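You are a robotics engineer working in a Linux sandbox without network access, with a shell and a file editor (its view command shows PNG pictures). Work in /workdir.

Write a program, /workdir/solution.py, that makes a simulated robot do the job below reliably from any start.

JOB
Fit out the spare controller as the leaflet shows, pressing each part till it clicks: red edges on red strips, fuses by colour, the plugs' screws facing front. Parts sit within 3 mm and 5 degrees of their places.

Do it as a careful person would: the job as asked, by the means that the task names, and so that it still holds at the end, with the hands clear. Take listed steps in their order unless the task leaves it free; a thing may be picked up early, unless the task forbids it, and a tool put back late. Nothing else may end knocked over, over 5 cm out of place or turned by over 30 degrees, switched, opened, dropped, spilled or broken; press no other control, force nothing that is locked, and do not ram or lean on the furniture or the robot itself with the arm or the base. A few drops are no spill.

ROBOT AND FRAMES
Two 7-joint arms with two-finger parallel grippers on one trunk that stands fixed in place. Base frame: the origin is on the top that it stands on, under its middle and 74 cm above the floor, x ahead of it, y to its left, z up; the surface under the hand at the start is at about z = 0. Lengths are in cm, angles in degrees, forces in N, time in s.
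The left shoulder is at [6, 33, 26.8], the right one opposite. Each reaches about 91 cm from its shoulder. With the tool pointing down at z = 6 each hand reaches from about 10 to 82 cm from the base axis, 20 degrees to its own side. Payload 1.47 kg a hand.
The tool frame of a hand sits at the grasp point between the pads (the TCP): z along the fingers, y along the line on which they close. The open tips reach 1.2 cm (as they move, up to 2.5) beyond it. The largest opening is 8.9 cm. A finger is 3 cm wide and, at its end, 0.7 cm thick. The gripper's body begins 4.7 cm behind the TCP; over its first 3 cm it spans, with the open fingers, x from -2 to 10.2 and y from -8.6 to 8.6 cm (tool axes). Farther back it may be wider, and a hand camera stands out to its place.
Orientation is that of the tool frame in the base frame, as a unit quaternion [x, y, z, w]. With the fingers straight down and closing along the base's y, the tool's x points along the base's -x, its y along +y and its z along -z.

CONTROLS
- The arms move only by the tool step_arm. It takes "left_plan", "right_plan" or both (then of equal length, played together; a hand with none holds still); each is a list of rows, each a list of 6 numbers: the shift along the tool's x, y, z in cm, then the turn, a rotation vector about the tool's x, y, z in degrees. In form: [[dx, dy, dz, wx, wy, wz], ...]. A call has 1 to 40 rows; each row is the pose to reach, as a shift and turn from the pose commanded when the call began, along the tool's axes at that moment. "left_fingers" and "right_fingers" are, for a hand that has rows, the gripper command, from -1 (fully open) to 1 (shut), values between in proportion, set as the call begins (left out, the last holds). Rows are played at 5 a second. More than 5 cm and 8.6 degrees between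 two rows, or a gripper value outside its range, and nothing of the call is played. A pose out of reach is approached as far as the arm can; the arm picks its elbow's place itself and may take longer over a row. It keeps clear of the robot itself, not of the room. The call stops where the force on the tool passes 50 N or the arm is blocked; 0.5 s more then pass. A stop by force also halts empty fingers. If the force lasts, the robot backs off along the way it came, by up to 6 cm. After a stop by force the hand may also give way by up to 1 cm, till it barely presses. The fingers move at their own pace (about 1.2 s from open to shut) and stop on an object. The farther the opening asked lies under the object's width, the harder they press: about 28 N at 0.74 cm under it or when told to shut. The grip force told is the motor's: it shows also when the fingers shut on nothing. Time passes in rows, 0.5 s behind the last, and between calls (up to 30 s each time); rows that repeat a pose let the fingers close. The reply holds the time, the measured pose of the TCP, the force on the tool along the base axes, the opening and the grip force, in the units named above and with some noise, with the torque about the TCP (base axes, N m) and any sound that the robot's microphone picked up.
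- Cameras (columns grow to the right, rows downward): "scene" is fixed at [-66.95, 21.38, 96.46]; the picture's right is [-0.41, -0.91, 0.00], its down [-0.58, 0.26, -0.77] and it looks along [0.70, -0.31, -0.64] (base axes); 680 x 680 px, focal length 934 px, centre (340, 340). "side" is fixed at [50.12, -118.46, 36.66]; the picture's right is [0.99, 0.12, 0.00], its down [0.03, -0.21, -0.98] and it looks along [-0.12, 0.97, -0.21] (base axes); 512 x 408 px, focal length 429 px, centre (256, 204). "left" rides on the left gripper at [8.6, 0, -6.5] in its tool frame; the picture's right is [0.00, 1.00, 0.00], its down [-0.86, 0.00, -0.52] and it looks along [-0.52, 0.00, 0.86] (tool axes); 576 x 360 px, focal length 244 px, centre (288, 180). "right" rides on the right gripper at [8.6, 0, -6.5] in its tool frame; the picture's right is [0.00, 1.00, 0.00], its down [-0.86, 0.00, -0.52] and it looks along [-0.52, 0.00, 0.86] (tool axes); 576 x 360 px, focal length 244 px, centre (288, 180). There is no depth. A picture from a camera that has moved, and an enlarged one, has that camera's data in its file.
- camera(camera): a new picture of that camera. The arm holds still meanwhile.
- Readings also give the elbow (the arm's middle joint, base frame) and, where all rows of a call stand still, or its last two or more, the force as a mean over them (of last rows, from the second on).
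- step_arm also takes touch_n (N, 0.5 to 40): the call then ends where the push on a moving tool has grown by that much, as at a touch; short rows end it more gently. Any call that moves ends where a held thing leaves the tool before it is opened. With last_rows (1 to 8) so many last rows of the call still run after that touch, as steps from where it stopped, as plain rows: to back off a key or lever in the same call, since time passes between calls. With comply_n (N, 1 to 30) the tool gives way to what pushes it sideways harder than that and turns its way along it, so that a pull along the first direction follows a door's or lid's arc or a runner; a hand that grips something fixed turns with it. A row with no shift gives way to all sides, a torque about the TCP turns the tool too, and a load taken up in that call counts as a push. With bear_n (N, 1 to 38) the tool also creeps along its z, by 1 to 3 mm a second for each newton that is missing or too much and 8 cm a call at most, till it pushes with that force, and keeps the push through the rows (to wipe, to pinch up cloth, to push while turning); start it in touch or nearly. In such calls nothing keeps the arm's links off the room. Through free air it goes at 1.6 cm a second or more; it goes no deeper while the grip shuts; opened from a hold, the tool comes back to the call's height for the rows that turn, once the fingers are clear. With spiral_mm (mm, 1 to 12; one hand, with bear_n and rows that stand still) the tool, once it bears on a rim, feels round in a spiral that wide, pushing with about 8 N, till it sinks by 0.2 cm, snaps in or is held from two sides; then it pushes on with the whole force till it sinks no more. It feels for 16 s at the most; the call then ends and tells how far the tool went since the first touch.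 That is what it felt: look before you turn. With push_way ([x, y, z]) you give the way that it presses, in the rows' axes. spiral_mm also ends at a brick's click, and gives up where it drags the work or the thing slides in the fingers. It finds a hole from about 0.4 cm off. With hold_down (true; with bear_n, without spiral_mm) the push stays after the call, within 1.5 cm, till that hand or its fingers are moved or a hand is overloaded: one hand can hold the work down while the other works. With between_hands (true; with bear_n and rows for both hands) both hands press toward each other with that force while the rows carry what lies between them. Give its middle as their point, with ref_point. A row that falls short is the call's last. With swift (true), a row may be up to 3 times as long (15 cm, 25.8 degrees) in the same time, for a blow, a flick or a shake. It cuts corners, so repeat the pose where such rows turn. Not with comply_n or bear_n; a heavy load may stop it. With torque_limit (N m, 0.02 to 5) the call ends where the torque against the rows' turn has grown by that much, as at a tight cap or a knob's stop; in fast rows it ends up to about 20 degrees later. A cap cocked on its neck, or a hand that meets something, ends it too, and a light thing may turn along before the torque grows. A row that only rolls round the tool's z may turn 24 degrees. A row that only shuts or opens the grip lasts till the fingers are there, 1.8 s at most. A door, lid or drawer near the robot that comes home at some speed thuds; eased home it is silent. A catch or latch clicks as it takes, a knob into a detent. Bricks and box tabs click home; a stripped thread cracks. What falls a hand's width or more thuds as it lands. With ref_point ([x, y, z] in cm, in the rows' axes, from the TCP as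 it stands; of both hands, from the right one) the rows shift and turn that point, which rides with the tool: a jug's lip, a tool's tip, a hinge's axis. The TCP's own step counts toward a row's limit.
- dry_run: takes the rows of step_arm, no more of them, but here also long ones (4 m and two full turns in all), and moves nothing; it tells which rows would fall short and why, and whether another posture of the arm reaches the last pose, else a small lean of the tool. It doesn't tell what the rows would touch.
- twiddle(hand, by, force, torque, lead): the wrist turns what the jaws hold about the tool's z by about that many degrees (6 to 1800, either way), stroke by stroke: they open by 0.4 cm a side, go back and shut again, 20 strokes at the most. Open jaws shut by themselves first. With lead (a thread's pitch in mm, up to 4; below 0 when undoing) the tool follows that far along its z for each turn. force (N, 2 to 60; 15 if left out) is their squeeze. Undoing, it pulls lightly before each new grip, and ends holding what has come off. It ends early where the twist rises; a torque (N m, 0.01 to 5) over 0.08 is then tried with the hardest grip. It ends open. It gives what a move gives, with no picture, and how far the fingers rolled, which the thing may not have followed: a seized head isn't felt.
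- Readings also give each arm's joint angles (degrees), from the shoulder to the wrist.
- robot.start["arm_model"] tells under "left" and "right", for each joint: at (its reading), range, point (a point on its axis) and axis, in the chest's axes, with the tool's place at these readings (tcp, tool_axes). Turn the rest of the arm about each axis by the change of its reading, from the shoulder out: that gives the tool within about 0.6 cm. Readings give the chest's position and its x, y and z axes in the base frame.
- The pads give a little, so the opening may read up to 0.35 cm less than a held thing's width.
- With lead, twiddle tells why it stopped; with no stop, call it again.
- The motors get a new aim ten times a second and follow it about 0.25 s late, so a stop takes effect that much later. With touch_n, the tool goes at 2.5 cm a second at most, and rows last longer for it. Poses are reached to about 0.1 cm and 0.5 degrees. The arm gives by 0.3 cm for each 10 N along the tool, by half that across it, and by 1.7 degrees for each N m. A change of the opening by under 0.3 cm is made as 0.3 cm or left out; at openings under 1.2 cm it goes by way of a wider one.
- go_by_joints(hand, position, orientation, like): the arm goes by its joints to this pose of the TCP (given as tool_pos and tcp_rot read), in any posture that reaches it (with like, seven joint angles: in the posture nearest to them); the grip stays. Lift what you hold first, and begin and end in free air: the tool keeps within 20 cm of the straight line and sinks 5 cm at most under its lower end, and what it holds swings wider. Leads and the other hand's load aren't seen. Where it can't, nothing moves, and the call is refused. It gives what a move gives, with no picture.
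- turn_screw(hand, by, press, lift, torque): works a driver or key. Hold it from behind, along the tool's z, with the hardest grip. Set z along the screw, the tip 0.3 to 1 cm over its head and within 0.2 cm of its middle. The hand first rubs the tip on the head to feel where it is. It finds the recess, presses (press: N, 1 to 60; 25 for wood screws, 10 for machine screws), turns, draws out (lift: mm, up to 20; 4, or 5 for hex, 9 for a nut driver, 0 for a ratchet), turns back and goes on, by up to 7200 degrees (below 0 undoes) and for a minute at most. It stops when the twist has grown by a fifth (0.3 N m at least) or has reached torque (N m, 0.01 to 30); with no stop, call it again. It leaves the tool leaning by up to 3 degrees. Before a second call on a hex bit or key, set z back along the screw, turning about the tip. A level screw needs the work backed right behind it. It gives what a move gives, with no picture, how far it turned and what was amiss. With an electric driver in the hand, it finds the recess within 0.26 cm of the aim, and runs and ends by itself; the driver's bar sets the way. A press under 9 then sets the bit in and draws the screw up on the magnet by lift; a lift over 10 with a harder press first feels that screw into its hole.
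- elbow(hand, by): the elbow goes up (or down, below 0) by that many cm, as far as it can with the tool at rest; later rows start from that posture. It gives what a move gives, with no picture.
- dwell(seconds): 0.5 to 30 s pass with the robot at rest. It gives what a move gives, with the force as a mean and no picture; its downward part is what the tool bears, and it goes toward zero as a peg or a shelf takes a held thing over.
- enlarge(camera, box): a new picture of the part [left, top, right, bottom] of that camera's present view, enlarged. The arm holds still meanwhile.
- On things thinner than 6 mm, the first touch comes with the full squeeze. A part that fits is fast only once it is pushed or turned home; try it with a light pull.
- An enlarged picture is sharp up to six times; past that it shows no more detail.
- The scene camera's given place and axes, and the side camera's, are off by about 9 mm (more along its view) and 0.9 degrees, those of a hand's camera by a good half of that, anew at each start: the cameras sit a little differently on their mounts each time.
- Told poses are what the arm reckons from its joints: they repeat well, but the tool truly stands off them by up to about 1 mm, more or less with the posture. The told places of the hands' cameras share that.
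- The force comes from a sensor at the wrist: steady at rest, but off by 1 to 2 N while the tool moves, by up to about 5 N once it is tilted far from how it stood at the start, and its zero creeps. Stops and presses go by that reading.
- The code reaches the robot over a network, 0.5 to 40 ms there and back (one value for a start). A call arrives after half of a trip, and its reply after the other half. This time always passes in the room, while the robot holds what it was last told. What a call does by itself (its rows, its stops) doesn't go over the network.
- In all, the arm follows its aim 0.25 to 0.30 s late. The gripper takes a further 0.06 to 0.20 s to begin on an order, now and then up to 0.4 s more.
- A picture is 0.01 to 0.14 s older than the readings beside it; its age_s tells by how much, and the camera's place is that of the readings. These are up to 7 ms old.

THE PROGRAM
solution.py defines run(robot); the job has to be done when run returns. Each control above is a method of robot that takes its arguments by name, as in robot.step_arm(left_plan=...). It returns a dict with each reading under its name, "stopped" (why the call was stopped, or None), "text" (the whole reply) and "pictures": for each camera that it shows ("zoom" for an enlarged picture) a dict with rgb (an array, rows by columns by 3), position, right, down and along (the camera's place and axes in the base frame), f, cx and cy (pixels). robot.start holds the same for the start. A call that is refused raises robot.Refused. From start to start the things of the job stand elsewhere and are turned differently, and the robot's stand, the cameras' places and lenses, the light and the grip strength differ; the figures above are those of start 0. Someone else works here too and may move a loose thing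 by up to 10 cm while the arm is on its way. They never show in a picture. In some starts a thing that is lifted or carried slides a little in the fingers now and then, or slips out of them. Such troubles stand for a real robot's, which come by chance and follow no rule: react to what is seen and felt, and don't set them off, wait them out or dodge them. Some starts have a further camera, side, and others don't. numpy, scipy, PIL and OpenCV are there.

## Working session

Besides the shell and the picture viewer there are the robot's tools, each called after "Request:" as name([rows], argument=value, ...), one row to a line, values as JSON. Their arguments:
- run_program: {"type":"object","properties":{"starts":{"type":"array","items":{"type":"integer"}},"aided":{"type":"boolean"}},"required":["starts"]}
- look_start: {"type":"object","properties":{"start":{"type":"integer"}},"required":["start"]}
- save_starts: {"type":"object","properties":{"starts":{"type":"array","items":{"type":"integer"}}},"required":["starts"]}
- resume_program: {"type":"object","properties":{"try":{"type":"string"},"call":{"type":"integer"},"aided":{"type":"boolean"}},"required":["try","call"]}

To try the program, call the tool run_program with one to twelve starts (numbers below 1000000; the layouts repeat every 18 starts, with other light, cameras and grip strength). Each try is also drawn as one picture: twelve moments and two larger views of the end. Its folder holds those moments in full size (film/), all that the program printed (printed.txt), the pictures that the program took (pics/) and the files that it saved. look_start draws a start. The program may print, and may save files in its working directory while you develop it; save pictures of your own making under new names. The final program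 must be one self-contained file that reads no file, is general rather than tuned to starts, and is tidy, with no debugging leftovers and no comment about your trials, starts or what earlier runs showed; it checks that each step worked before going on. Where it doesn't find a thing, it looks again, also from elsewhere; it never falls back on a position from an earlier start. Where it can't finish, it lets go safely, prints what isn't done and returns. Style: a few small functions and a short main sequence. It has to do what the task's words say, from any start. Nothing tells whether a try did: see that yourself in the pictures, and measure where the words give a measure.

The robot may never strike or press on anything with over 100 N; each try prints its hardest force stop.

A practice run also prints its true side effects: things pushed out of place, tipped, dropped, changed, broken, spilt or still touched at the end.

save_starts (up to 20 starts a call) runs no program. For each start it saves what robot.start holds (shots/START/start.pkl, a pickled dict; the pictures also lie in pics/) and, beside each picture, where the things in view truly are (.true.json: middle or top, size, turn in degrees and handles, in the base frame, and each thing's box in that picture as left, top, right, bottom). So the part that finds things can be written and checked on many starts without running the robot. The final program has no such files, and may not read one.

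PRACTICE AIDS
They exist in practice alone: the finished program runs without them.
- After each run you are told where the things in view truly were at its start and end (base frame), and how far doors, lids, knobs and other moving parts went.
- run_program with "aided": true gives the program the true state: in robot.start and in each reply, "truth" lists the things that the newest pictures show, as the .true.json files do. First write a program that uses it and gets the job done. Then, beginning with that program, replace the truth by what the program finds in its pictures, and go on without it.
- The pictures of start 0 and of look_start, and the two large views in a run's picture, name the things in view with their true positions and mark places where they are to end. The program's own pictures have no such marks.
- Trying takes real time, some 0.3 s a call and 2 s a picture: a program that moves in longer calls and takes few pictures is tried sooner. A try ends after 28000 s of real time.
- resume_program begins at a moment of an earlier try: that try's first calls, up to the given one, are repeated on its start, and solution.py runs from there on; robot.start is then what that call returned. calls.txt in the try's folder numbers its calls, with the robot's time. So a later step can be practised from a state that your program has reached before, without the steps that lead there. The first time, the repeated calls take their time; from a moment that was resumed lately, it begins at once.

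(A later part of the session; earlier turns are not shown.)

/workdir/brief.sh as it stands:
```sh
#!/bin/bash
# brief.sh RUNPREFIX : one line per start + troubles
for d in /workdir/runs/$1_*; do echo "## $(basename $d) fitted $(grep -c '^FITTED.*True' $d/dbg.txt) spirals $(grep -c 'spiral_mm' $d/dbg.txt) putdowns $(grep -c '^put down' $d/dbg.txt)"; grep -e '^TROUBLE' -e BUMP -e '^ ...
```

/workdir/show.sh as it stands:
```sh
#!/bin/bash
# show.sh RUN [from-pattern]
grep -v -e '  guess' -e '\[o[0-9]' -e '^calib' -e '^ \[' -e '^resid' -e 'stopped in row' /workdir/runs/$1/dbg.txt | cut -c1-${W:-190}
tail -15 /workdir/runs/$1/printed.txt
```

Request:
run_program(starts=[46,47,48,49,50,51,52,53])

```text
start 46: the program ran to its end; ended at 2279 s after 1357 calls; force stops 1, the hardest at 50 N; side effects: none; picture: runs/045_start46/film.png
truly, at the start (base frame, cm): stepper driver middle [35.1, 7.1, 0.7], turned 3.0 degrees; stepper driver middle [41.8, -16.3, 0.7], turned 178.0 degrees; stepper driver middle [9.7, -0.4, 0.7], turned 94.0 degrees; stepper driver middle [39.8, -9.9, 0.7], turned 107.0 degrees; processor board middle [44.4, 14.9, 0.7], turned 11.0 degrees; relay middle [44.5, 0.6, 0.9], turned 172.0 degrees; red fuse middle [37.6, -38.9, 0.2], turned -26.0 degrees; yellow fuse middle [20.9, -27.0, 0.2], turned -6.0 degrees; small terminal plug middle [37.1, -31.7, 1.1], turned -61.0 degrees; medium terminal plug middle [30.7, -28.0, 0.7], turned -46.0 degrees; large terminal plug middle [43.0, -27.7, 0.7], turned -135.0 degrees; fan bridge middle [47.9, -42.7, 2.2], turned 180.0 degrees; fan middle [14.9, -39.2, 0.8], turned 29.0 degrees; controller leaflet middle [61.4, -5.8, 13.3], turned -87.0 degrees; fuse holder middle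 [30.5, -44.5, 0.6], turned -90.0 degrees
truly, at the end (base frame, cm): stepper driver middle [29.3, -18.6, 2.6], turned -90.0 degrees; stepper driver middle [29.3, -15.8, 2.6], turned -90.0 degrees; stepper driver middle [29.3, -10.2, 2.6], turned -90.0 degrees; stepper driver middle [29.3, -13.0, 2.6], turned -90.0 degrees; stepper driver middle [29.3, -7.4, 2.6], turned -90.0 degrees; processor board middle [24.5, -7.5, 2.1], turned -90.0 degrees; relay middle [24.5, -13.8, 3.0], turned 90.0 degrees; red fuse middle [24.5, -17.6, 2.4], turned 90.0 degrees; yellow fuse middle [24.5, -20.4, 2.4], turned -91.0 degrees; small terminal plug middle [33.5, -7.4, 2.4], turned -90.0 degrees; medium terminal plug middle [33.5, -12.2, 2.4], turned -90.0 degrees; large terminal plug middle [33.5, -18.0, 2.4], turned -90.0 degrees; fan bridge middle [29.3, -13.0, 3.4], turned -90.0 degrees; fan middle [29.3, -13.0, 5.8], turned 0.0 degrees; whale rib middle [19.5, 46.7, 5.1], turned 0.0 degrees; fuse holder middle [30.5, -44.5, 0.6], turned -90.0 degrees
processor board: the processor board didn't click
processor board: the processor board doesn't go into its socket
processor board: the processor board didn't click

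start 47: the program ran to its end; ended at 1842 s after 1127 calls; force stops 0; side effects: none; picture: runs/045_start47/film.png
truly, at the start (base frame, cm): stepper driver middle [36.4, 21.5, 0.7], turned -20.0 degrees; stepper driver middle [40.5, -7.9, 0.7], turned -163.0 degrees; stepper driver middle [42.5, -19.1, 0.7], turned 3.0 degrees; stepper driver middle [16.8, -12.5, 0.7], turned -120.0 degrees; stepper driver middle [36.3, -28.3, 0.7], turned 9.0 degrees; processor board middle [18.3, 11.9, 0.7], turned -106.0 degrees; relay middle [33.9, 26.7, 0.9], turned -144.0 degrees; red fuse middle [37.2, -38.9, 0.2], turned -160.0 degrees; yellow fuse middle [26.9, -34.9, 0.2], turned -166.0 degrees; small terminal plug middle [19.4, -26.3, 1.1], turned -109.0 degrees; medium terminal plug middle [28.6, -28.2, 0.7], turned 12.0 degrees; large terminal plug middle [38.3, -18.8, 1.1], turned -90.0 degrees; fan bridge middle [46.8, -47.1, 2.2], turned -9.0 degrees; fan middle [12.9, -22.8, 0.8], turned -19.0 degrees; controller leaflet middle [57.8, -11.8, 13.3], turned -88.0 degrees; fuse holder middle [30.5, -44.5, 0.6], turned -90.0 degrees
truly, at the end (base frame, cm): stepper driver middle [29.3, -18.6, 2.6], turned -90.0 degrees; stepper driver middle [29.3, -10.2, 2.6], turned -90.0 degrees; stepper driver middle [29.3, -15.8, 2.6], turned -90.0 degrees; stepper driver middle [29.3, -7.4, 2.6], turned -90.0 degrees; stepper driver middle [29.3, -13.0, 2.6], turned -90.0 degrees; processor board middle [24.5, -7.5, 2.1], turned -90.0 degrees; relay middle [24.5, -13.8, 3.0], turned 90.0 degrees; red fuse middle [24.5, -17.6, 2.4], turned 90.0 degrees; yellow fuse middle [24.5, -20.4, 2.4], turned -90.0 degrees; small terminal plug middle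 [33.5, -7.4, 2.4], turned -91.0 degrees; medium terminal plug middle [33.5, -12.2, 2.4], turned -89.0 degrees; large terminal plug middle [33.5, -18.0, 2.4], turned -90.0 degrees; fan bridge middle [29.3, -13.0, 3.4], turned 90.0 degrees; fan middle [29.3, -13.0, 5.8], turned 0.0 degrees; whale rib middle [19.5, 46.7, 5.1], turned 0.0 degrees; fuse holder middle [30.5, -44.5, 0.6], turned -90.0 degrees
relay: the fingers missed the relay
yellow fuse: the yellow fuse slipped out of the fingers

start 48: the program ran to its end; ended at 2049 s after 1172 calls; force stops 1, the hardest at 50 N; side effects: none; picture: runs/045_start48/film.png
truly, at the start (base frame, cm): stepper driver middle [20.4, 8.6, 0.7], turned -162.0 degrees; stepper driver middle [26.0, 11.6, 0.7], turned 45.0 degrees; stepper driver middle [16.7, -20.1, 0.7], turned -112.0 degrees; stepper driver middle [16.6, -11.3, 0.7], turned 132.0 degrees; stepper driver middle [32.5, 9.5, 0.7], turned -79.0 degrees; processor board middle [36.0, -4.8, 0.7], turned -113.0 degrees; relay middle [39.4, -11.9, 0.9], turned 66.0 degrees; red fuse middle [50.4, -43.8, 1.4], turned -37.0 degrees; yellow fuse middle [38.4, -35.2, 0.2], turned -97.0 degrees; small terminal plug middle [53.7, -35.2, 0.7], turned -112.0 degrees; medium terminal plug middle [40.3, -39.3, 1.1], turned -29.0 degrees; large terminal plug middle [50.4, -28.9, 1.1], turned -46.0 degrees; fan bridge middle [54.0, -24.4, 2.2], turned -37.0 degrees; fan middle [59.9, -41.7, 0.8], turned 142.0 degrees; controller leaflet middle [57.1, -3.5, 13.3], turned -49.0 degrees; fuse holder middle [48.8, -42.6, 0.6], turned -37.0 degrees
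truly, at the end (base frame, cm): stepper driver middle [37.4, -24.3, 2.6], turned -45.0 degrees; stepper driver middle [35.4, -22.3, 2.6], turned -45.0 degrees; stepper driver middle [29.5, -16.3, 2.6], turned -45.0 degrees; stepper driver middle [31.5, -18.3, 2.6], turned -45.0 degrees; stepper driver middle [33.4, -20.3, 2.6], turned -45.0 degrees; processor board middle [26.2, -19.8, 2.1], turned -45.0 degrees; relay middle [30.6, -24.3, 3.0], turned -45.0 degrees; red fuse middle [33.3, -26.9, 2.4], turned -45.0 degrees; yellow fuse middle [35.3, -28.9, 2.4], turned 135.0 degrees; small terminal plug middle [32.5, -13.4, 2.4], turned -44.0 degrees; medium terminal plug middle [35.9, -16.8, 2.4], turned -45.0 degrees; large terminal plug middle [40.0, -20.9, 2.4], turned -45.0 degrees; fan bridge middle [33.4, -20.3, 3.4], turned -45.0 degrees; fan middle [33.4, -20.3, 5.8], turned -135.0 degrees; fuse holder middle [48.8, -42.6, 0.6], turned -37.0 degrees

start 49: the program ran to its end; ended at 2069 s after 1167 calls; force stops 2, the hardest at 50 N; side effects: none; picture: runs/045_start49/film.png
truly, at the start (base frame, cm): stepper driver middle [46.6, -3.0, 0.7], turned -169.0 degrees; stepper driver middle [13.4, -14.2, 0.7], turned 20.0 degrees; stepper driver middle [32.3, 5.8, 0.7], turned 102.0 degrees; stepper driver middle [36.6, 15.9, 0.7], turned -102.0 degrees; stepper driver middle [38.8, 0.6, 0.7], turned -127.0 degrees; processor board middle [42.0, 22.3, 0.7], turned 110.0 degrees; relay middle [26.2, -1.9, 0.9], turned -104.0 degrees; red fuse middle [24.4, -54.9, 0.2], turned -56.0 degrees; yellow fuse middle [32.6, -42.8, 1.4], turned -86.0 degrees; small terminal plug middle [23.1, -32.3, 1.1], turned -116.0 degrees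; medium terminal plug middle [20.3, -27.1, 1.1], turned -102.0 degrees; large terminal plug middle [43.0, -23.9, 1.1], turned -72.0 degrees; fan bridge middle [42.4, -38.5, 2.2], turned -101.0 degrees; fan middle [38.2, -56.8, 0.8], turned 176.0 degrees; controller leaflet middle [60.9, -14.4, 13.3], turned -93.0 degrees; fuse holder middle [32.7, -44.8, 0.6], turned -86.0 degrees
truly, at the end (base frame, cm): stepper driver middle [29.3, -18.6, 2.6], turned -90.0 degrees; stepper driver middle [29.3, -10.2, 2.6], turned -90.0 degrees; stepper driver middle [29.3, -13.0, 2.6], turned -90.0 degrees; stepper driver middle [29.3, -15.8, 2.6], turned -90.0 degrees; stepper driver middle [29.3, -7.4, 2.6], turned -90.0 degrees; processor board middle [24.5, -7.6, 2.1], turned -90.0 degrees; relay middle [24.5, -13.8, 3.0], turned 91.0 degrees; red fuse middle [24.5, -17.6, 2.4], turned 90.0 degrees; yellow fuse middle [24.5, -20.4, 2.4], turned -90.0 degrees; small terminal plug middle [33.5, -7.4, 2.4], turned -90.0 degrees; medium terminal plug middle [33.5, -12.2, 2.4], turned -89.0 degrees; large terminal plug middle [33.5, -18.0, 2.4], turned -90.0 degrees; fan bridge middle [29.3, -13.0, 3.4], turned -90.0 degrees; fan middle [29.3, -13.0, 5.8], turned -180.0 degrees; whale rib middle [19.5, 46.7, 5.1], turned 0.0 degrees; whale rib middle [12.0, 46.0, 3.5], turned 0.0 degrees
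stepper driver 3: the stepper driver 3 is no longer where it was
relay: the fingers missed the relay
relay: the fingers missed the relay

start 50: the program ran to its end; ended at 2353 s after 1320 calls; force stops 0; side effects: none; picture: runs/045_start50/film.png
truly, at the start (base frame, cm): stepper driver middle [36.7, -1.1, 0.7], turned 48.0 degrees; stepper driver middle [20.2, 18.8, 0.7], turned -172.0 degrees; stepper driver middle [9.5, -3.5, 0.7], turned 39.0 degrees; stepper driver middle [45.0, -11.5, 0.7], turned 94.0 degrees; stepper driver middle [25.1, 3.1, 0.7], turned -125.0 degrees; processor board middle [15.3, 10.3, 0.7], turned -111.0 degrees; relay middle [26.5, 28.4, 0.9], turned -19.0 degrees; red fuse middle [42.2, -40.0, 0.2], turned 172.0 degrees; yellow fuse middle [42.1, -22.7, 0.2], turned -92.0 degrees; small terminal plug middle [19.6, -24.3, 1.1], turned -32.0 degrees; medium terminal plug middle [34.8, -18.9, 1.1], turned -19.0 degrees; large terminal plug middle [41.1, -14.6, 1.1], turned -11.0 degrees; fan bridge middle [55.5, -25.7, 2.2], turned 113.0 degrees; fan middle [29.8, -36.4, 0.8], turned 62.0 degrees; controller leaflet middle [48.9, 7.3, 13.3], turned -40.0 degrees; fuse holder middle [46.0, -31.1, 0.6], turned -45.0 degrees
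truly, at the end (base frame, cm): stepper driver middle [26.8, -13.6, 2.6], turned -45.0 degrees; stepper driver middle [24.8, -11.7, 2.6], turned -45.0 degrees; stepper driver middle [20.9, -7.7, 2.6], turned -45.0 degrees; stepper driver middle [22.9, -9.7, 2.6], turned -45.0 degrees; stepper driver middle [18.9, -5.7, 2.6], turned -45.0 degrees; processor board middle [15.6, -9.2, 2.1], turned -45.0 degrees; relay middle [20.0, -13.6, 3.0], turned -45.0 degrees; red fuse middle [22.7, -16.3, 2.4], turned 135.0 degrees; yellow fuse middle [24.7, -18.3, 2.4], turned 135.0 degrees; small terminal plug middle [21.9, -2.7, 2.4], turned -46.0 degrees; medium terminal plug middle [25.2, -6.1, 2.4], turned -45.0 degrees; large terminal plug middle [29.3, -10.2, 2.4], turned -45.0 degrees; fan bridge middle [22.8, -9.7, 3.4], turned 135.0 degrees; fan middle [22.8, -9.7, 5.8], turned 136.0 degrees; controller leaflet middle [48.9, 7.3, 13.3], turned -40.0 degrees; fuse holder middle [46.0, -31.1, 0.6], turned -45.0 degrees
stepper driver 4: the stepper driver 4 slipped out of the fingers
relay: the relay slipped out of the fingers
relay: the relay slipped out of the fingers
red fuse: the red fuse is no longer where it was
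yellow fuse: the yellow fuse slipped out of the fingers

start 51: the program ran to its end; ended at 1600 s after 991 calls; force stops 1, the hardest at 50 N; side effects: none; picture: runs/045_start51/film.png
truly, at the start (base frame, cm): stepper driver middle [6.3, 8.2, 0.7], turned 130.0 degrees; stepper driver middle [25.9, 25.2, 0.7], turned 23.0 degrees; stepper driver middle [27.4, 6.8, 0.7], turned 36.0 degrees; stepper driver middle [29.9, 0.8, 0.7], turned 53.0 degrees; stepper driver middle [28.1, 17.5, 0.7], turned -69.0 degrees; processor board middle [28.3, 40.5, 0.7], turned -94.0 degrees; relay middle [38.2, 41.0, 0.9], turned 64.0 degrees; red fuse middle [20.8, -23.6, 0.2], turned -100.0 degrees; yellow fuse middle [21.2, -27.2, 1.4], turned -91.0 degrees; small terminal plug middle [10.1, -12.5, 1.1], turned -65.0 degrees; medium terminal plug middle [29.6, -5.1, 1.1], turned -107.0 degrees; large terminal plug middle [31.8, -9.8, 1.1], turned -102.0 degrees; fan bridge middle [33.0, -26.9, 2.2], turned -20.0 degrees; fan middle [15.2, -26.0, 0.8], turned -171.0 degrees; controller leaflet middle [50.5, 9.6, 13.3], turned -89.0 degrees; fuse holder middle [21.2, -29.2, 0.6], turned -91.0 degrees
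truly, at the end (base frame, cm): stepper driver middle [19.3, 4.2, 2.6], turned -90.0 degrees; stepper driver middle [19.3, 1.4, 2.6], turned -90.0 degrees; stepper driver middle [19.3, 12.6, 2.6], turned -90.0 degrees; stepper driver middle [19.3, 9.8, 2.6], turned -89.0 degrees; stepper driver middle [19.3, 7.0, 2.6], turned -89.0 degrees; processor board middle [14.5, 12.4, 2.1], turned -90.0 degrees; relay middle [14.5, 6.2, 3.0], turned 90.0 degrees; red fuse middle [40.2, -7.4, 0.2], turned -79.0 degrees; yellow fuse middle [21.2, -27.4, 1.4], turned -91.0 degrees; small terminal plug middle [10.1, -12.5, 1.1], turned -65.0 degrees; medium terminal plug middle [29.6, -5.1, 1.1], turned -107.0 degrees; large terminal plug middle [31.8, -9.8, 1.1], turned -102.0 degrees; fan bridge middle [35.8, -27.1, 2.2], turned -30.0 degrees; fan middle [15.2, -26.0, 0.8], turned -171.0 degrees; grooved wheel middle [24.7, -45.9, 0.7], turned -90.0 degrees; belt idler middle [19.2, -43.5, 0.6], turned -90.0 degrees
stepper driver 1: the stepper driver 1 is no longer where it was
relay: the relay slipped out of the fingers
red fuse: the fingers missed the red fuse
red fuse: the fingers missed the red fuse
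red fuse: the red fuse slipped out of the fingers
red fuse: the fingers missed the red fuse
red fuse: the fingers missed the red fuse
red fuse: the fingers missed the red fuse
red fuse: no hand can get at the red fuse
red fuse: no hand can get at the red fuse
red fuse: no hand can get at the red fuse
red fuse: no hand can get at the red fuse
Stopped: the red fuse could not be handled. Not fitted: red fuse, yellow fuse, 3-pole plug, 4-pole plug, 6-pole plug, fan bridge, fan

start 52: the program ran to its end; ended at 1639 s after 992 calls; force stops 1, the hardest at 77 N; side effects: none; picture: runs/045_start52/film.png
truly, at the start (base frame, cm): stepper driver middle [42.0, -7.8, 0.7], turned -56.0 degrees; stepper driver middle [42.6, 11.5, 0.7], turned -62.0 degrees; stepper driver middle [17.7, 3.7, 0.7], turned 110.0 degrees; stepper driver middle [35.6, 3.9, 0.7], turned 125.0 degrees; stepper driver middle [40.7, -12.7, 0.7], turned 43.0 degrees; processor board middle [49.2, 10.3, 0.7], turned 156.0 degrees; relay middle [31.9, 9.6, 0.9], turned -159.0 degrees; red fuse middle [30.0, -52.3, 0.2], turned 153.0 degrees; yellow fuse middle [21.0, -40.5, 1.4], turned -57.0 degrees; small terminal plug middle [29.7, -37.8, 1.1], turned -61.0 degrees; medium terminal plug middle [18.7, -17.3, 1.1], turned -69.0 degrees; large terminal plug middle [33.5, -29.1, 0.7], turned 91.0 degrees; fan bridge middle [41.6, -31.7, 2.2], turned -102.0 degrees; fan middle [38.3, -55.3, 0.8], turned -67.0 degrees; spacer middle [23.8, -69.5, 0.5], turned -90.0 degrees; belt idler middle [24.0, -63.5, 0.6], turned -90.0 degrees
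truly, at the end (base frame, cm): stepper driver middle [29.3, -13.0, 2.6], turned -90.0 degrees; stepper driver middle [29.3, -18.6, 2.6], turned -90.0 degrees; stepper driver middle [29.3, -7.4, 2.6], turned -90.0 degrees; stepper driver middle [29.3, -10.2, 2.6], turned -91.0 degrees; stepper driver middle [29.3, -15.8, 2.6], turned -90.0 degrees; processor board middle [24.5, -7.5, 2.1], turned -90.0 degrees; relay middle [24.5, -13.8, 3.0], turned 91.0 degrees; red fuse middle [24.5, -17.6, 2.4], turned 90.0 degrees; yellow fuse middle [24.5, -20.4, 2.4], turned -90.0 degrees; small terminal plug middle [33.5, -7.4, 2.4], turned -89.0 degrees; medium terminal plug middle [33.5, -12.2, 2.4], turned -90.0 degrees; large terminal plug middle [33.5, -18.0, 2.4], turned -90.0 degrees; fan bridge middle [29.3, -13.0, 3.4], turned -90.0 degrees; fan middle [29.3, -13.0, 5.8], turned 0.0 degrees; whale rib middle [19.5, 46.7, 5.1], turned 0.0 degrees; fuse holder middle [22.2, -42.2, 0.6], turned -57.0 degrees

start 53: the program ran to its end; ended at 2201 s after 1290 calls; force stops 0; side effects: none; picture: runs/045_start53/film.png
truly, at the start (base frame, cm): stepper driver middle [40.3, -7.3, 0.7], turned 60.0 degrees; stepper driver middle [20.4, -10.4, 0.7], turned 116.0 degrees; stepper driver middle [29.7, 10.9, 0.7], turned -167.0 degrees; stepper driver middle [46.5, 12.3, 0.7], turned 94.0 degrees; stepper driver middle [37.0, 1.5, 0.7], turned -95.0 degrees; processor board middle [13.2, -1.9, 0.7], turned 81.0 degrees; relay middle [38.5, 12.5, 0.9], turned -11.0 degrees; red fuse middle [40.7, -51.7, 0.2], turned 88.0 degrees; yellow fuse middle [21.5, -37.3, 0.2], turned -168.0 degrees; small terminal plug middle [24.1, -29.9, 1.1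], turned -94.0 degrees; medium terminal plug middle [33.6, -29.3, 1.1], turned -88.0 degrees; large terminal plug middle [43.2, -30.0, 1.1], turned -107.0 degrees; fan bridge middle [25.1, -56.7, 2.2], turned 4.0 degrees; fan middle [38.1, -43.9, 0.8], turned -121.0 degrees; controller leaflet middle [59.8, -15.2, 13.3], turned -90.0 degrees; fuse holder middle [30.5, -44.5, 0.6], turned -90.0 degrees
truly, at the end (base frame, cm): stepper driver middle [29.3, -13.0, 2.6], turned -90.0 degrees; stepper driver middle [29.3, -10.2, 2.6], turned -91.0 degrees; stepper driver middle [29.3, -15.8, 2.6], turned -90.0 degrees; stepper driver middle [29.3, -18.6, 2.6], turned -89.0 degrees; stepper driver middle [29.3, -7.4, 2.6], turned -90.0 degrees; processor board middle [24.5, -7.5, 2.1], turned -90.0 degrees; relay middle [24.5, -13.8, 3.0], turned 90.0 degrees; red fuse middle [24.5, -17.6, 2.4], turned 90.0 degrees; yellow fuse middle [24.5, -20.4, 2.4], turned 89.0 degrees; small terminal plug middle [33.5, -7.4, 2.4], turned -90.0 degrees; medium terminal plug middle [33.5, -12.2, 2.4], turned -90.0 degrees; large terminal plug middle [33.5, -18.0, 2.4], turned -90.0 degrees; fan bridge middle [29.3, -13.0, 3.4], turned 90.0 degrees; fan middle [29.3, -13.0, 5.8], turned -90.0 degrees; whale rib middle [19.5, 46.7, 5.1], turned 0.0 degrees; fuse holder middle [30.5, -44.5, 0.6], turned -90.0 degrees
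stepper driver 1: the fingers missed the stepper driver 1
stepper driver 1: the fingers missed the stepper driver 1
stepper driver 1: the fingers missed the stepper driver 1
stepper driver 1: the fingers missed the stepper driver 1
yellow fuse: the fingers missed the yellow fuse
```

```bash
cd /workdir; W=200 N=30 ./brief.sh 045 | grep -v '^TROUBLE'; W=150 ./show.sh 045_start51 | awk '/===== red fuse/,0' | grep -v -e '^facing' -e '  bear' | head -110
```

```text
## 045_start46 fitted 14 spirals 8 putdowns 4
   ~ step_arm #507 t=789.0 ['stopped in row 3 (left hand): the held thing left the tool; the commanded pose is now the measured o']
   ~ step_arm #511 t=797.0 ['stopped in row 4 (left hand): the held thing left the tool; the commanded pose is now the measured o']
   ~ step_arm #527 t=820.6 ['stopped in row 4 (left hand): the held thing left the tool; the commanded pose is now the measured o']
   ~ step_arm #543 t=845.2 ['stopped in row 7 (left hand): the held thing left the tool; the commanded pose is now the measured o']
   ~ step_arm #545 t=849.3 ['stopped in row 6 (left hand): the held thing left the tool; the commanded pose is now the measured o']
   BUMP {'bear_n': 2, 'push_way': [0.0, 0.1, 1.0], 'comply_n': 1} [('left_tool_pos', [24.51, -7.27, 5.5]), ('left_wrist_force', [-0.8, -0.8, 2.8]), ('left_joint angles', [62.4, 14.5, 3.4, 129.4, -3.4,
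   ~ step_arm #746 t=1234.1 ['stopped in row 4 (left hand): the held thing left the tool; the commanded pose is now the measured o']
   ~ step_arm #1240 t=2106.1 ['stopped in row 1 (right hand): the held thing left the tool; the commanded pose is now the measured ']
   ~ step_arm #1243 t=2112.9 ['stopped in row 6 (right hand): the held thing left the tool; the commanded pose is now the measured ']
## 045_start47 fitted 14 spirals 2 putdowns 2
   ~ step_arm #508 t=805.2 ['stopped in row 4 (right hand): the held thing left the tool; the commanded pose is now the measured ']
   ~ go_by_joints #690 t=1081.7 ['heard: thud', 'stopped (left hand): the held thing left the tool; the commanded pose is now the measured one']
## 045_start48 fitted 14 spirals 3 putdowns 1
   BUMP {'bear_n': 28, 'push_way': [-0.0, 0.0, 1.0], 'comply_n': 1} [('left_tool_pos', [30.62, -24.32, 7.0]), ('left_wrist_force', [-0.6, 1.3, 0.3]), ('left_joint angles', [65.0, 39.8, 2.3, 87.0, -1.8
## 045_start49 fitted 14 spirals 3 putdowns 1
   BUMP {'bear_n': 28, 'push_way': [0.0, 0.0, 1.0], 'comply_n': 1} [('left_tool_pos', [29.34, -15.77, 6.22]), ('left_wrist_force', [0.3, -0.2, 0.0]), ('left_joint angles', [59.4, 26.1, 5.5, 111.2, -4.
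   BUMP {'bear_n': 33, 'push_way': [0.0, 0.0, 1.0], 'comply_n': 1} [('left_tool_pos', [24.5, -7.42, 5.27]), ('left_wrist_force', [0.5, 1.1, 2.5]), ('left_joint angles', [56.6, 12.4, 8.6, 134.6, -2.9, 
   ~ step_arm #525 t=837.9 ['stopped in row 2 (left hand): the held thing left the tool; the commanded pose is now the measured o']
   ~ step_arm #1089 t=1959.0 ['stopped in row 1 (right hand): the held thing left the tool; the commanded pose is now the measured ']
## 045_start50 fitted 14 spirals 1 putdowns 4
   ~ go_by_joints #351 t=548.8 ['heard: thud', 'stopped (right hand): the held thing left the tool; the commanded pose is now the measured one']
   ~ step_arm #574 t=938.1 ['stopped in row 4 (right hand): the held thing left the tool; the commanded pose is now the measured ']
   ~ go_by_joints #609 t=996.0 ['heard: thud', 'stopped (right hand): the held thing left the tool; the commanded pose is now the measured one']
   ~ go_by_joints #705 t=1195.8 ['heard: thud', 'stopped (left hand): the held thing left the tool; the commanded pose is now the measured one']
   ~ step_arm #925 t=1595.1 ['stopped in row 6 (right hand): the held thing left the tool; the commanded pose is now the measured ']
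## 045_start51 fitted 7 spirals 1 putdowns 3
   ~ step_arm #567 t=905.0 ['stopped in row 4 (left hand): the held thing left the tool; the commanded pose is now the measured o']
   ~ go_by_joints #596 t=950.9 ['stopped (left hand): the held thing left the tool; the commanded pose is now the measured one']
   BUMP {'bear_n': 28, 'push_way': [0.0, -0.0, 1.0], 'comply_n': 1} [('left_tool_pos', [27.14, 6.07, 16.3]), ('left_wrist_force', [-0.1, 0.0, 0.0]), ('left_joint angles', [45.1, -5.5, -3.4, 133.7, 16.
   ~ step_arm #733 t=1170.5 ['stopped in row 1 (left hand): the held thing left the tool; the commanded pose is now the measured o']
   ~ go_by_joints #840 t=1343.3 ['heard: thud', 'stopped (left hand): the held thing left the tool; the commanded pose is now the measured one']
   ~ step_arm #878 t=1404.6 ['stopped in row 1 (right hand): the held thing left the tool; the commanded pose is now the measured ']
   ~ step_arm #901 t=1443.8 ['stopped in row 1 (right hand): the held thing left the tool; the commanded pose is now the measured ']
   ~ step_arm #930 t=1491.2 ['stopped in row 1 (left hand): the held thing left the tool; the commanded pose is now the measured o']
## 045_start52 fitted 14 spirals 2 putdowns 1
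   BUMP {'bear_n': 28, 'push_way': [-0.0, -0.0, 1.0], 'comply_n': 1} [('left_tool_pos', [35.17, 3.09, 12.65]), ('left_wrist_force', [-0.3, -1.0, 0.0]), ('left_joint angles', [23.1, 9.0, -4.3, 138.7, 6
   ~ step_arm #466 t=715.3 ['stopped in row 3 (right hand): the held thing left the tool; the commanded pose is now the measured ']
## 045_start53 fitted 14 spirals 3 putdowns 3
   ~ step_arm #680 t=1135.3 ['stopped in row 1 (left hand): the held thing left the tool; the commanded pose is now the measured o']
===== red fuse t=1130.8 cpu 281
inspect left [ 21.2 -23.    1. ] red fuse quality 0.93 t=1152 False
ways []
ways ['4.2 l loose 1.4', '4.4 l loose 1.4', '4.6 l loose 1.4', '4.6 l loose 1.4']
hover left [ 0.    0.   -0.02  0.13  0.28  0.05] share 0.86 tilt 13
table at -0.009526221384012601
grasp 0.68 1.88 0.6 [-0.1 -0.2  0.5]
TROUBLE red fuse the fingers missed the red fuse t=1172
strays [] []
inspect left [ 21.5 -23.7   1. ] red fuse quality 0.92 t=1201 False
ways []
ways []
ways []
ways ['10.8 l loose 1.4', '12.0 r loose 1.4']
hover left [-0.01 -0.01  0.   -0.1   0.59  0.  ] share 0.93 tilt 52
table at -0.07832554815144155
grasp 0.73 1.959603457228321 0.0 [-0.1 -0.1  0.1]
TROUBLE red fuse the fingers missed the red fuse t=1226
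strays [] []
inspect left [ 22.1 -23.9   1. ] red fuse quality 0.84 t=1254 False
ways []
ways ['2.8 l loose 1.4', '3.3 l loose 1.4', '3.4 l loose 1.4', '3.6 l loose 1.4']
hover left [ 0.    0.05 -0.05 -0.17 -0.1   0.1 ] share 0.73 tilt 0
table at 0.00167501116677915
grasp 1.87 1.8799999999999994 28.2 [ 0.  -0.3  0.2]
put down [ 24. -12.   0.] 0 49
strays [] [2.4]
inspect left [ 23.9 -11.4   1. ] red fuse quality 0.91 t=1313 False
ways ['2.6 l low 1.4', '3.6 l low 1.4', '4.4 r low 1.4', '5.5 r low 1.4']
hover left [-0.01 -0.02 -0.03  0.    0.41 -0.2 ] share 0.90 tilt 1
table at 0.011232323776267261
grasp 1.8 1.8 20.0 [ 0.2 -0.2 -0.1]
REFUSED left [ 67.5  14.9   2.1 121.6  -0.9  44.  126.8] [ 38.692   2.504   4.409 142.998 -32.881  -9.474  54.112]
   ~ go_by_joints #840 t=1343.3 ['heard: thud', 'stopped (left hand): the held thing left the tool; the commanded pose is now the measured one']
TROUBLE red fuse the red fuse slipped out of the fingers t=1343
strays [] []
inspect right [39.2 -0.7  1. ] red fuse quality 0.79 t=1381 False
ways []
ways []
ways ['8.6 r loose 1.4', '8.6 l loose 1.4', '8.7 r loose 1.4', '9.3 r loose 1.4']
hover right [-0.   -0.01 -0.03 -0.04 -0.16  0.25] share 0.84 tilt 2
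table at 0.02619334119049599
grasp 0.73 1.8849999999999993 0.7 [ 1.7 -1.2  2.1]
TROUBLE red fuse the fingers missed the red fuse t=1406
strays [] []
inspect right [39.5 -2.5  1. ] red fuse quality 0.85 t=1424 False
ways []
ways []
ways ['8.1 r loose 1.4', '8.7 l loose 1.4', '9.0 r loose 1.4', '9.2 l loose 1.4']
hover right [ 0.   -0.05 -0.03 -0.15 -0.24  0.25] share 0.86 tilt 3
table at 0.03773242880617911
grasp 0.64 1.8849999999999996 0.1 [ 1.5 -0.6  2.3]
TROUBLE red fuse the fingers missed the red fuse t=1445
strays [] []
inspect right [39.8 -4.7  1. ] red fuse quality 0.85 t=1462 False
ways []
ways []
ways ['9.4 l loose 1.4', '10.2 r loose 1.4']
hover left [ 0.01 -0.04 -0.05 -0.19 -0.34 -0.11] share 0.88 tilt 3
table at -0.02085470793147559
grasp 0.59 1.8849999999999993 0.2 [0.  0.7 1.5]
TROUBLE red fuse the fingers missed the red fuse t=1493
strays [] []
inspect right [40.2 -6.9  1. ] red fuse quality 0.81 t=1516 False
ways []
ways []
ways []
ways []
ways []
ways []
TROUBLE red fuse no hand can get at the red fuse t=1516
strays [] []
inspect right [40.2 -7.   1. ] red fuse quality 0.83 t=1538 False
ways []
ways []
ways []
ways []
ways []
TROUBLE red fuse no hand can get at the red fuse t=1538
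strays [] []
inspect right [40.2 -7.   1. ] red fuse quality 0.86 t=1559 False
ways []
ways []
ways []
ways []
ways []
ways []
TROUBLE red fuse no hand can get at the red fuse t=1559
strays [] []
inspect right [40.2 -7.   1. ] red fuse quality 0.84 t=1588 False
ways []
ways []
ways []
ways []
ways []
TROUBLE red fuse no hand can get at the red fuse t=1588
stepper driver 1: the stepper driver 1 is no longer where it was
relay: the relay slipped out of the fingers
red fuse: the fingers missed the red fuse
red fuse: the fingers missed the red fuse
red fuse: the red fuse slipped out of the fingers
red fuse: the fingers missed the red fuse
red fuse: the fingers missed the red fuse
red fuse: the fingers missed the red fuse
red fuse: no hand can get at the red fuse
red fuse: no hand can get at the red fuse
red fuse: no hand can get at the red fuse
red fuse: no hand can get at the red fuse
Stopped: the red fuse could not be handled. Not fitted: red fuse, yellow fuse, 3-pole plug, 4-pole plug, 6-pole plug, fan bridge, fan
```

```bash
cd /workdir && grep -B14 -A8 BUMP runs/045_start52/dbg.txt | grep -v -e '\[o[0-9]' -e guess | cut -c1-420
```

```text
facing processor board 2 True 6.260
track [[-0.01, -0.01, 0.0, 0.02, 0.01, 0.01], [-0.01, 0.0, 0.01, -0.05, -0.01, -0.01], [-0.01, 0.01, 0.03, -0.05, 0.05, 0.07]] [0.534 0.825 0.663 0.802]
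facing processor board 2 True 5.937
lined [-0.01 -0.04  0.79 -0.36  0.18 -0.19] rim 0.59 seat [-5.4  -4.    1.46]
  bear 5 {} [-5.44 -4.06  1.98] [ 0.4 -1.6  4.7] t=690
  bear 15 {} [-5.44 -4.04  1.92] [-0.3  0.1 13.9] t=692
  bear 2 {} [-5.38 -4.07  1.96] [-0.1  2.4  1.9] t=694
track [[0.0, 0.13, -0.39, 10.01, -0.32, -0.09], [0.01, -0.0, -0.02, -0.0, -0.0, -0.01], [-0.01, 0.01, 0.04, -0.05, 0.03, 0.04]] [0.742 0.848 0.71  0.841]
seated [ 0.01 -0.01  0.57 -0.34 10.01  0.2 ] proud 1.00 False
  bear 15 {} [-5.67 -4.05  5.49] [-2.  -1.5 16.1] t=708
  bear 22 {} [-5.69 -4.05  5.46] [-0.1 -1.5 22. ] t=710
   ~ step_arm #464 t=711.3 ['heard: snap', 'stopped in row 3 (right hand): the force on the tool passed its limit at 77 N (the readings are from']
   BUMP {'bear_n': 28, 'push_way': [-0.0, -0.0, 1.0], 'comply_n': 1} [('left_tool_pos', [35.17, 3.09, 12.65]), ('left_wrist_force', [-0.3, -1.0, 0.0]), ('left_joint angles', [23.1, 9.0, -4.3, 138.7, 69.9, 68.8, -74.8]), ('right_tool_pos', [24.24, -7.4, 5.29]), ('right_wrist_force', [-2.2, -1.3, 2.6]), ('right_joint angles', [52.7, -8.0, 2.2, 159.7, -0.6, 29.0, 55.3]), ("right joints allow a turn about the tool's z of
  bear 28 {} [-5.58 -4.23  5.29] [-2.2 -1.3  2.6] t=711
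  bear 28 {} [-5.9  -4.01  5.06] [ 0.1 -0.9 26.4] t=714
   ~ step_arm #466 t=715.3 ['stopped in row 3 (right hand): the held thing left the tool; the commanded pose is now the measured ']
  bear 2 {} [-5.7  -4.01  5.3 ] [-0.5 -0.4  0.4] t=715
track [[-0.01, -0.02, 0.01, -0.15, 0.05, -0.12], [0.0, 0.01, -0.02, 0.02, 0.01, -0.02], [-0.02, 0.01, 0.03, -0.04, 0.01, 0.04]] [0.709 0.81  0.797 0.853]
seated [-0.01 -0.01 -0.01  0.05 -0.15  0.12] proud -0.00 True
FITTED processor board True t=718
```

```bash
cd /workdir && ls && wc -l src/* && cat build.py && cat dev.py && cat brief.sh show.sh o.sh
```

```text
__pycache__
ba.py
brief.sh
build.py
cal005.npy
cal005b.npy
calchk.py
ck.py
dev.py
drops.py
ed.py
eng.py
exp
grasp_stats.py
kin.py
lib.py
mfit.py
mfit2.py
mfit3.py
mont.py
o.sh
off.py
ortho.py
pf.py
pics
plan.py
rec.py
rec2.py
runs
shots
show.sh
solution.py
src
start0
summ.py
summ2.py
t.py
t1.py
truths.py
v
why.py
  123 src/a_geometry.py
   93 src/b_models.py
   77 src/b_parts.py
  272 src/c_arm.py
  267 src/d_vision.py
   65 src/e_cell.py
  141 src/f_survey.py
  160 src/g_finding.py
  306 src/h_handling.py
  170 src/i_fitting.py
 1674 total
import sys,glob,re
# python3 build.py [final] [extra files]
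args=sys.argv[1:]
final='final' in args
extra=[a for a in args if a!='final']
files=sorted(glob.glob('/workdir/src/*.py'))+extra
text='\n\n\n'.join(open(f).read().strip('\n') for f in files)+'\n'
if final:
    text=''.join(l for l in text.splitlines(True) if not l.rstrip().endswith('# dev'))
else:
    text=text.replace('from scipy.spatial.transform import Rotation\n','from scipy.spatial.transform import Rotation\nimport sys; sys.path.insert(0,"/workdir"); import dev\n',1)
open('/workdir/solution.py','w').write(text)
compile(text,'solution.py','exec')
print(len(text.splitlines()),'lines')
import pickle,numpy as np,time,os
from PIL import Image
np.set_printoptions(precision=3,suppress=True,linewidth=200)
_f=None
TW=100
views=[]
def P(*a):
    global _f
    if _f is None: _f=open('dbg.txt','a')
    print(*a,file=_f,flush=True)
def keep(v,tag,**k):
    views.append(dict(tag=tag,rgb=v.rgb,f=v.f,centre=v.centre,told=v.told,tool=v.tool,side=v.arm.side,mount=v.arm.mount.copy(),opening=v.arm.opening,
                      joints={a.side:a.joints for a in v.arm.cell.arms},truth=v.arm.cell.state.get('truth'),fitted=[p.fitted for p in v.arm.cell.parts],**k))
    return v
def save(name='views.pkl',**k): pickle.dump(dict(views=views,**k),open(name,'wb'))
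def img(name,rgb): Image.fromarray(np.asarray(rgb,np.uint8)).save(name)
ncalls=0
last=[]
def trace(name,a,r):
    global ncalls;ncalls+=1
    extra=[l for l in r['text'].splitlines() if not l.startswith(('left','right','chest','time','truth','picture','Picture','stops so far')) and 'changed by as much' not in l] if name in('step_arm','go_by_joints') else []
    if extra: P('   ~',name,'#%d t=%.1f'%(ncalls,r['time']),[e[:TW] for e in extra])
    if 'passed its limit' in r['text'] or 'blocked' in r['text']:
        P('   BUMP',{k:np.round(v,1).tolist() if not isinstance(v,str) else v for k,v in a.items() if 'plan' not in k},[(k,r[k]) for k in r if 'joint' in k or 'tool_pos' in k or 'wrist_force' in k])
_n=0
def overlay(sights,outline,tag):
    global _n
    ims={}
    for v,m,T,o in sights:
        im=ims.setdefault(id(v),v.rgb.copy())
        for q in outline(v,m,T,o,4)[1]: im[int(round(q[1])),int(round(q[0]))]=(255,0,255)
    _n+=1
    for k,im in enumerate(ims.values()): img('o%03d_%s_%d.png'%(_n,tag,k),im)
    P('   [o%03d]'%_n)

def checkpoint(cell,part,tag=''):
    if not tag: P('=====',part.name,'t=%.1f'%cell.state['time'],'cpu %.0f'%time.process_time())
    rel=cell.tall[1][0]
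    if not os.path.exists('field.npy'): np.save('field.npy',rel.field.astype(np.float16))
    st={k:v for k,v in cell.start.items() if k not in('pictures','truth')}
    st['pictures']={k:dict(f=v['f'],shape=v['rgb'].shape) for k,v in cell.start['pictures'].items() if k in('left','right')}
    pickle.dump(dict(start=st,board=cell.board,arms=[(a.mount,a.balance,a.target,a.held,cell.parts.index(a.part) if a.part else None) for a in cell.arms],fitted=[p.fitted for p in cell.parts],
        room=cell.room,refs=[dict(rgb=v.rgb,f=v.f,centre=v.centre,told=v.told,side=v.arm.side,posture=v.posture) for v in [cell.reference] if v]*bool(tag),sightings=[tuple(s) for s in cell.sightings],time=cell.state['time'],ncalls=ncalls),open('ck%02d%s.pkl'%(cell.parts.index(part),tag),'wb'))
def restore(G,robot,path):
    d=pickle.load(open('/workdir/runs/'+path+'.pkl','rb'));run='/workdir/runs/'+path.split('/')[0]
    st=dict(d['start']);pics={k:dict(f=v['f'],rgb=np.zeros(v['shape'])) for k,v in st['pictures'].items()}
    st.update(robot.start);st['pictures']=pics;robot.start=st
    cell=G['Cell'](robot);cell.board=d['board']
    global ncalls;ncalls=d['ncalls']
    rel=object.__new__(G['Relief']);rel.field=np.load(run+'/field.npy').astype(float);cell.tall.append((rel,cell.board))
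    for p,f in zip(cell.parts,d['fitted']): p.fitted=f
    for a,(m,b,t,h,k) in zip(cell.arms,d['arms']): a.mount,a.balance,a.target,a.held,a.part=m,b,t,h,None if k is None else cell.parts[k]
    cell.sightings=[G['Sighting'](*s) for s in d['sightings']]
    def mk(r):
        t=r['told'];return G['View'](dict(rgb=r['rgb'],f=r['f'],cx=r['centre'][0]+.5,cy=r['centre'][1]+.5,position=t[:3,3],right=t[:3,0],down=t[:3,1],along=t[:3,2]),cell.arms[r['side']=='right'])
    if 'room' in d:
        cell.room=d['room']
        for r in d['refs']:
            v=mk(r);v.posture=r['posture'];cell.reference=v
    else:
        V=[mk(r) for r in pickle.load(open(run+'/views.pkl','rb'))['views'] if r['tag']=='survey'][:30]
        cell.room=G['ndimage'].distance_transform_edt(G['bare'](V,G['BENCH']))
    return cell
#!/bin/bash
# brief.sh RUNPREFIX : one line per start + troubles
for d in /workdir/runs/$1_*; do echo "## $(basename $d) fitted $(grep -c '^FITTED.*True' $d/dbg.txt) spirals $(grep -c 'spiral_mm' $d/dbg.txt) putdowns $(grep -c '^put down' $d/dbg.txt)"; grep -e '^TROUBLE' -e BUMP -e '^FLIP' -e 'thud' -e 'left the tool' -e '^lookout' $d/dbg.txt | cut -c1-${W:-170} | uniq -w 60 | head -${N:-12}; grep -A12 Traceback $d/printed.txt | tail -6; done
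#!/bin/bash
# show.sh RUN [from-pattern]
grep -v -e '  guess' -e '\[o[0-9]' -e '^calib' -e '^ \[' -e '^resid' -e 'stopped in row' /workdir/runs/$1/dbg.txt | cut -c1-${W:-190}
tail -15 /workdir/runs/$1/printed.txt
#!/bin/bash
cd /workdir; export OMP_NUM_THREADS=1 OPENBLAS_NUM_THREADS=1; PYTHONPATH=$PYTHONPATH:/workdir python3 "$@"
```

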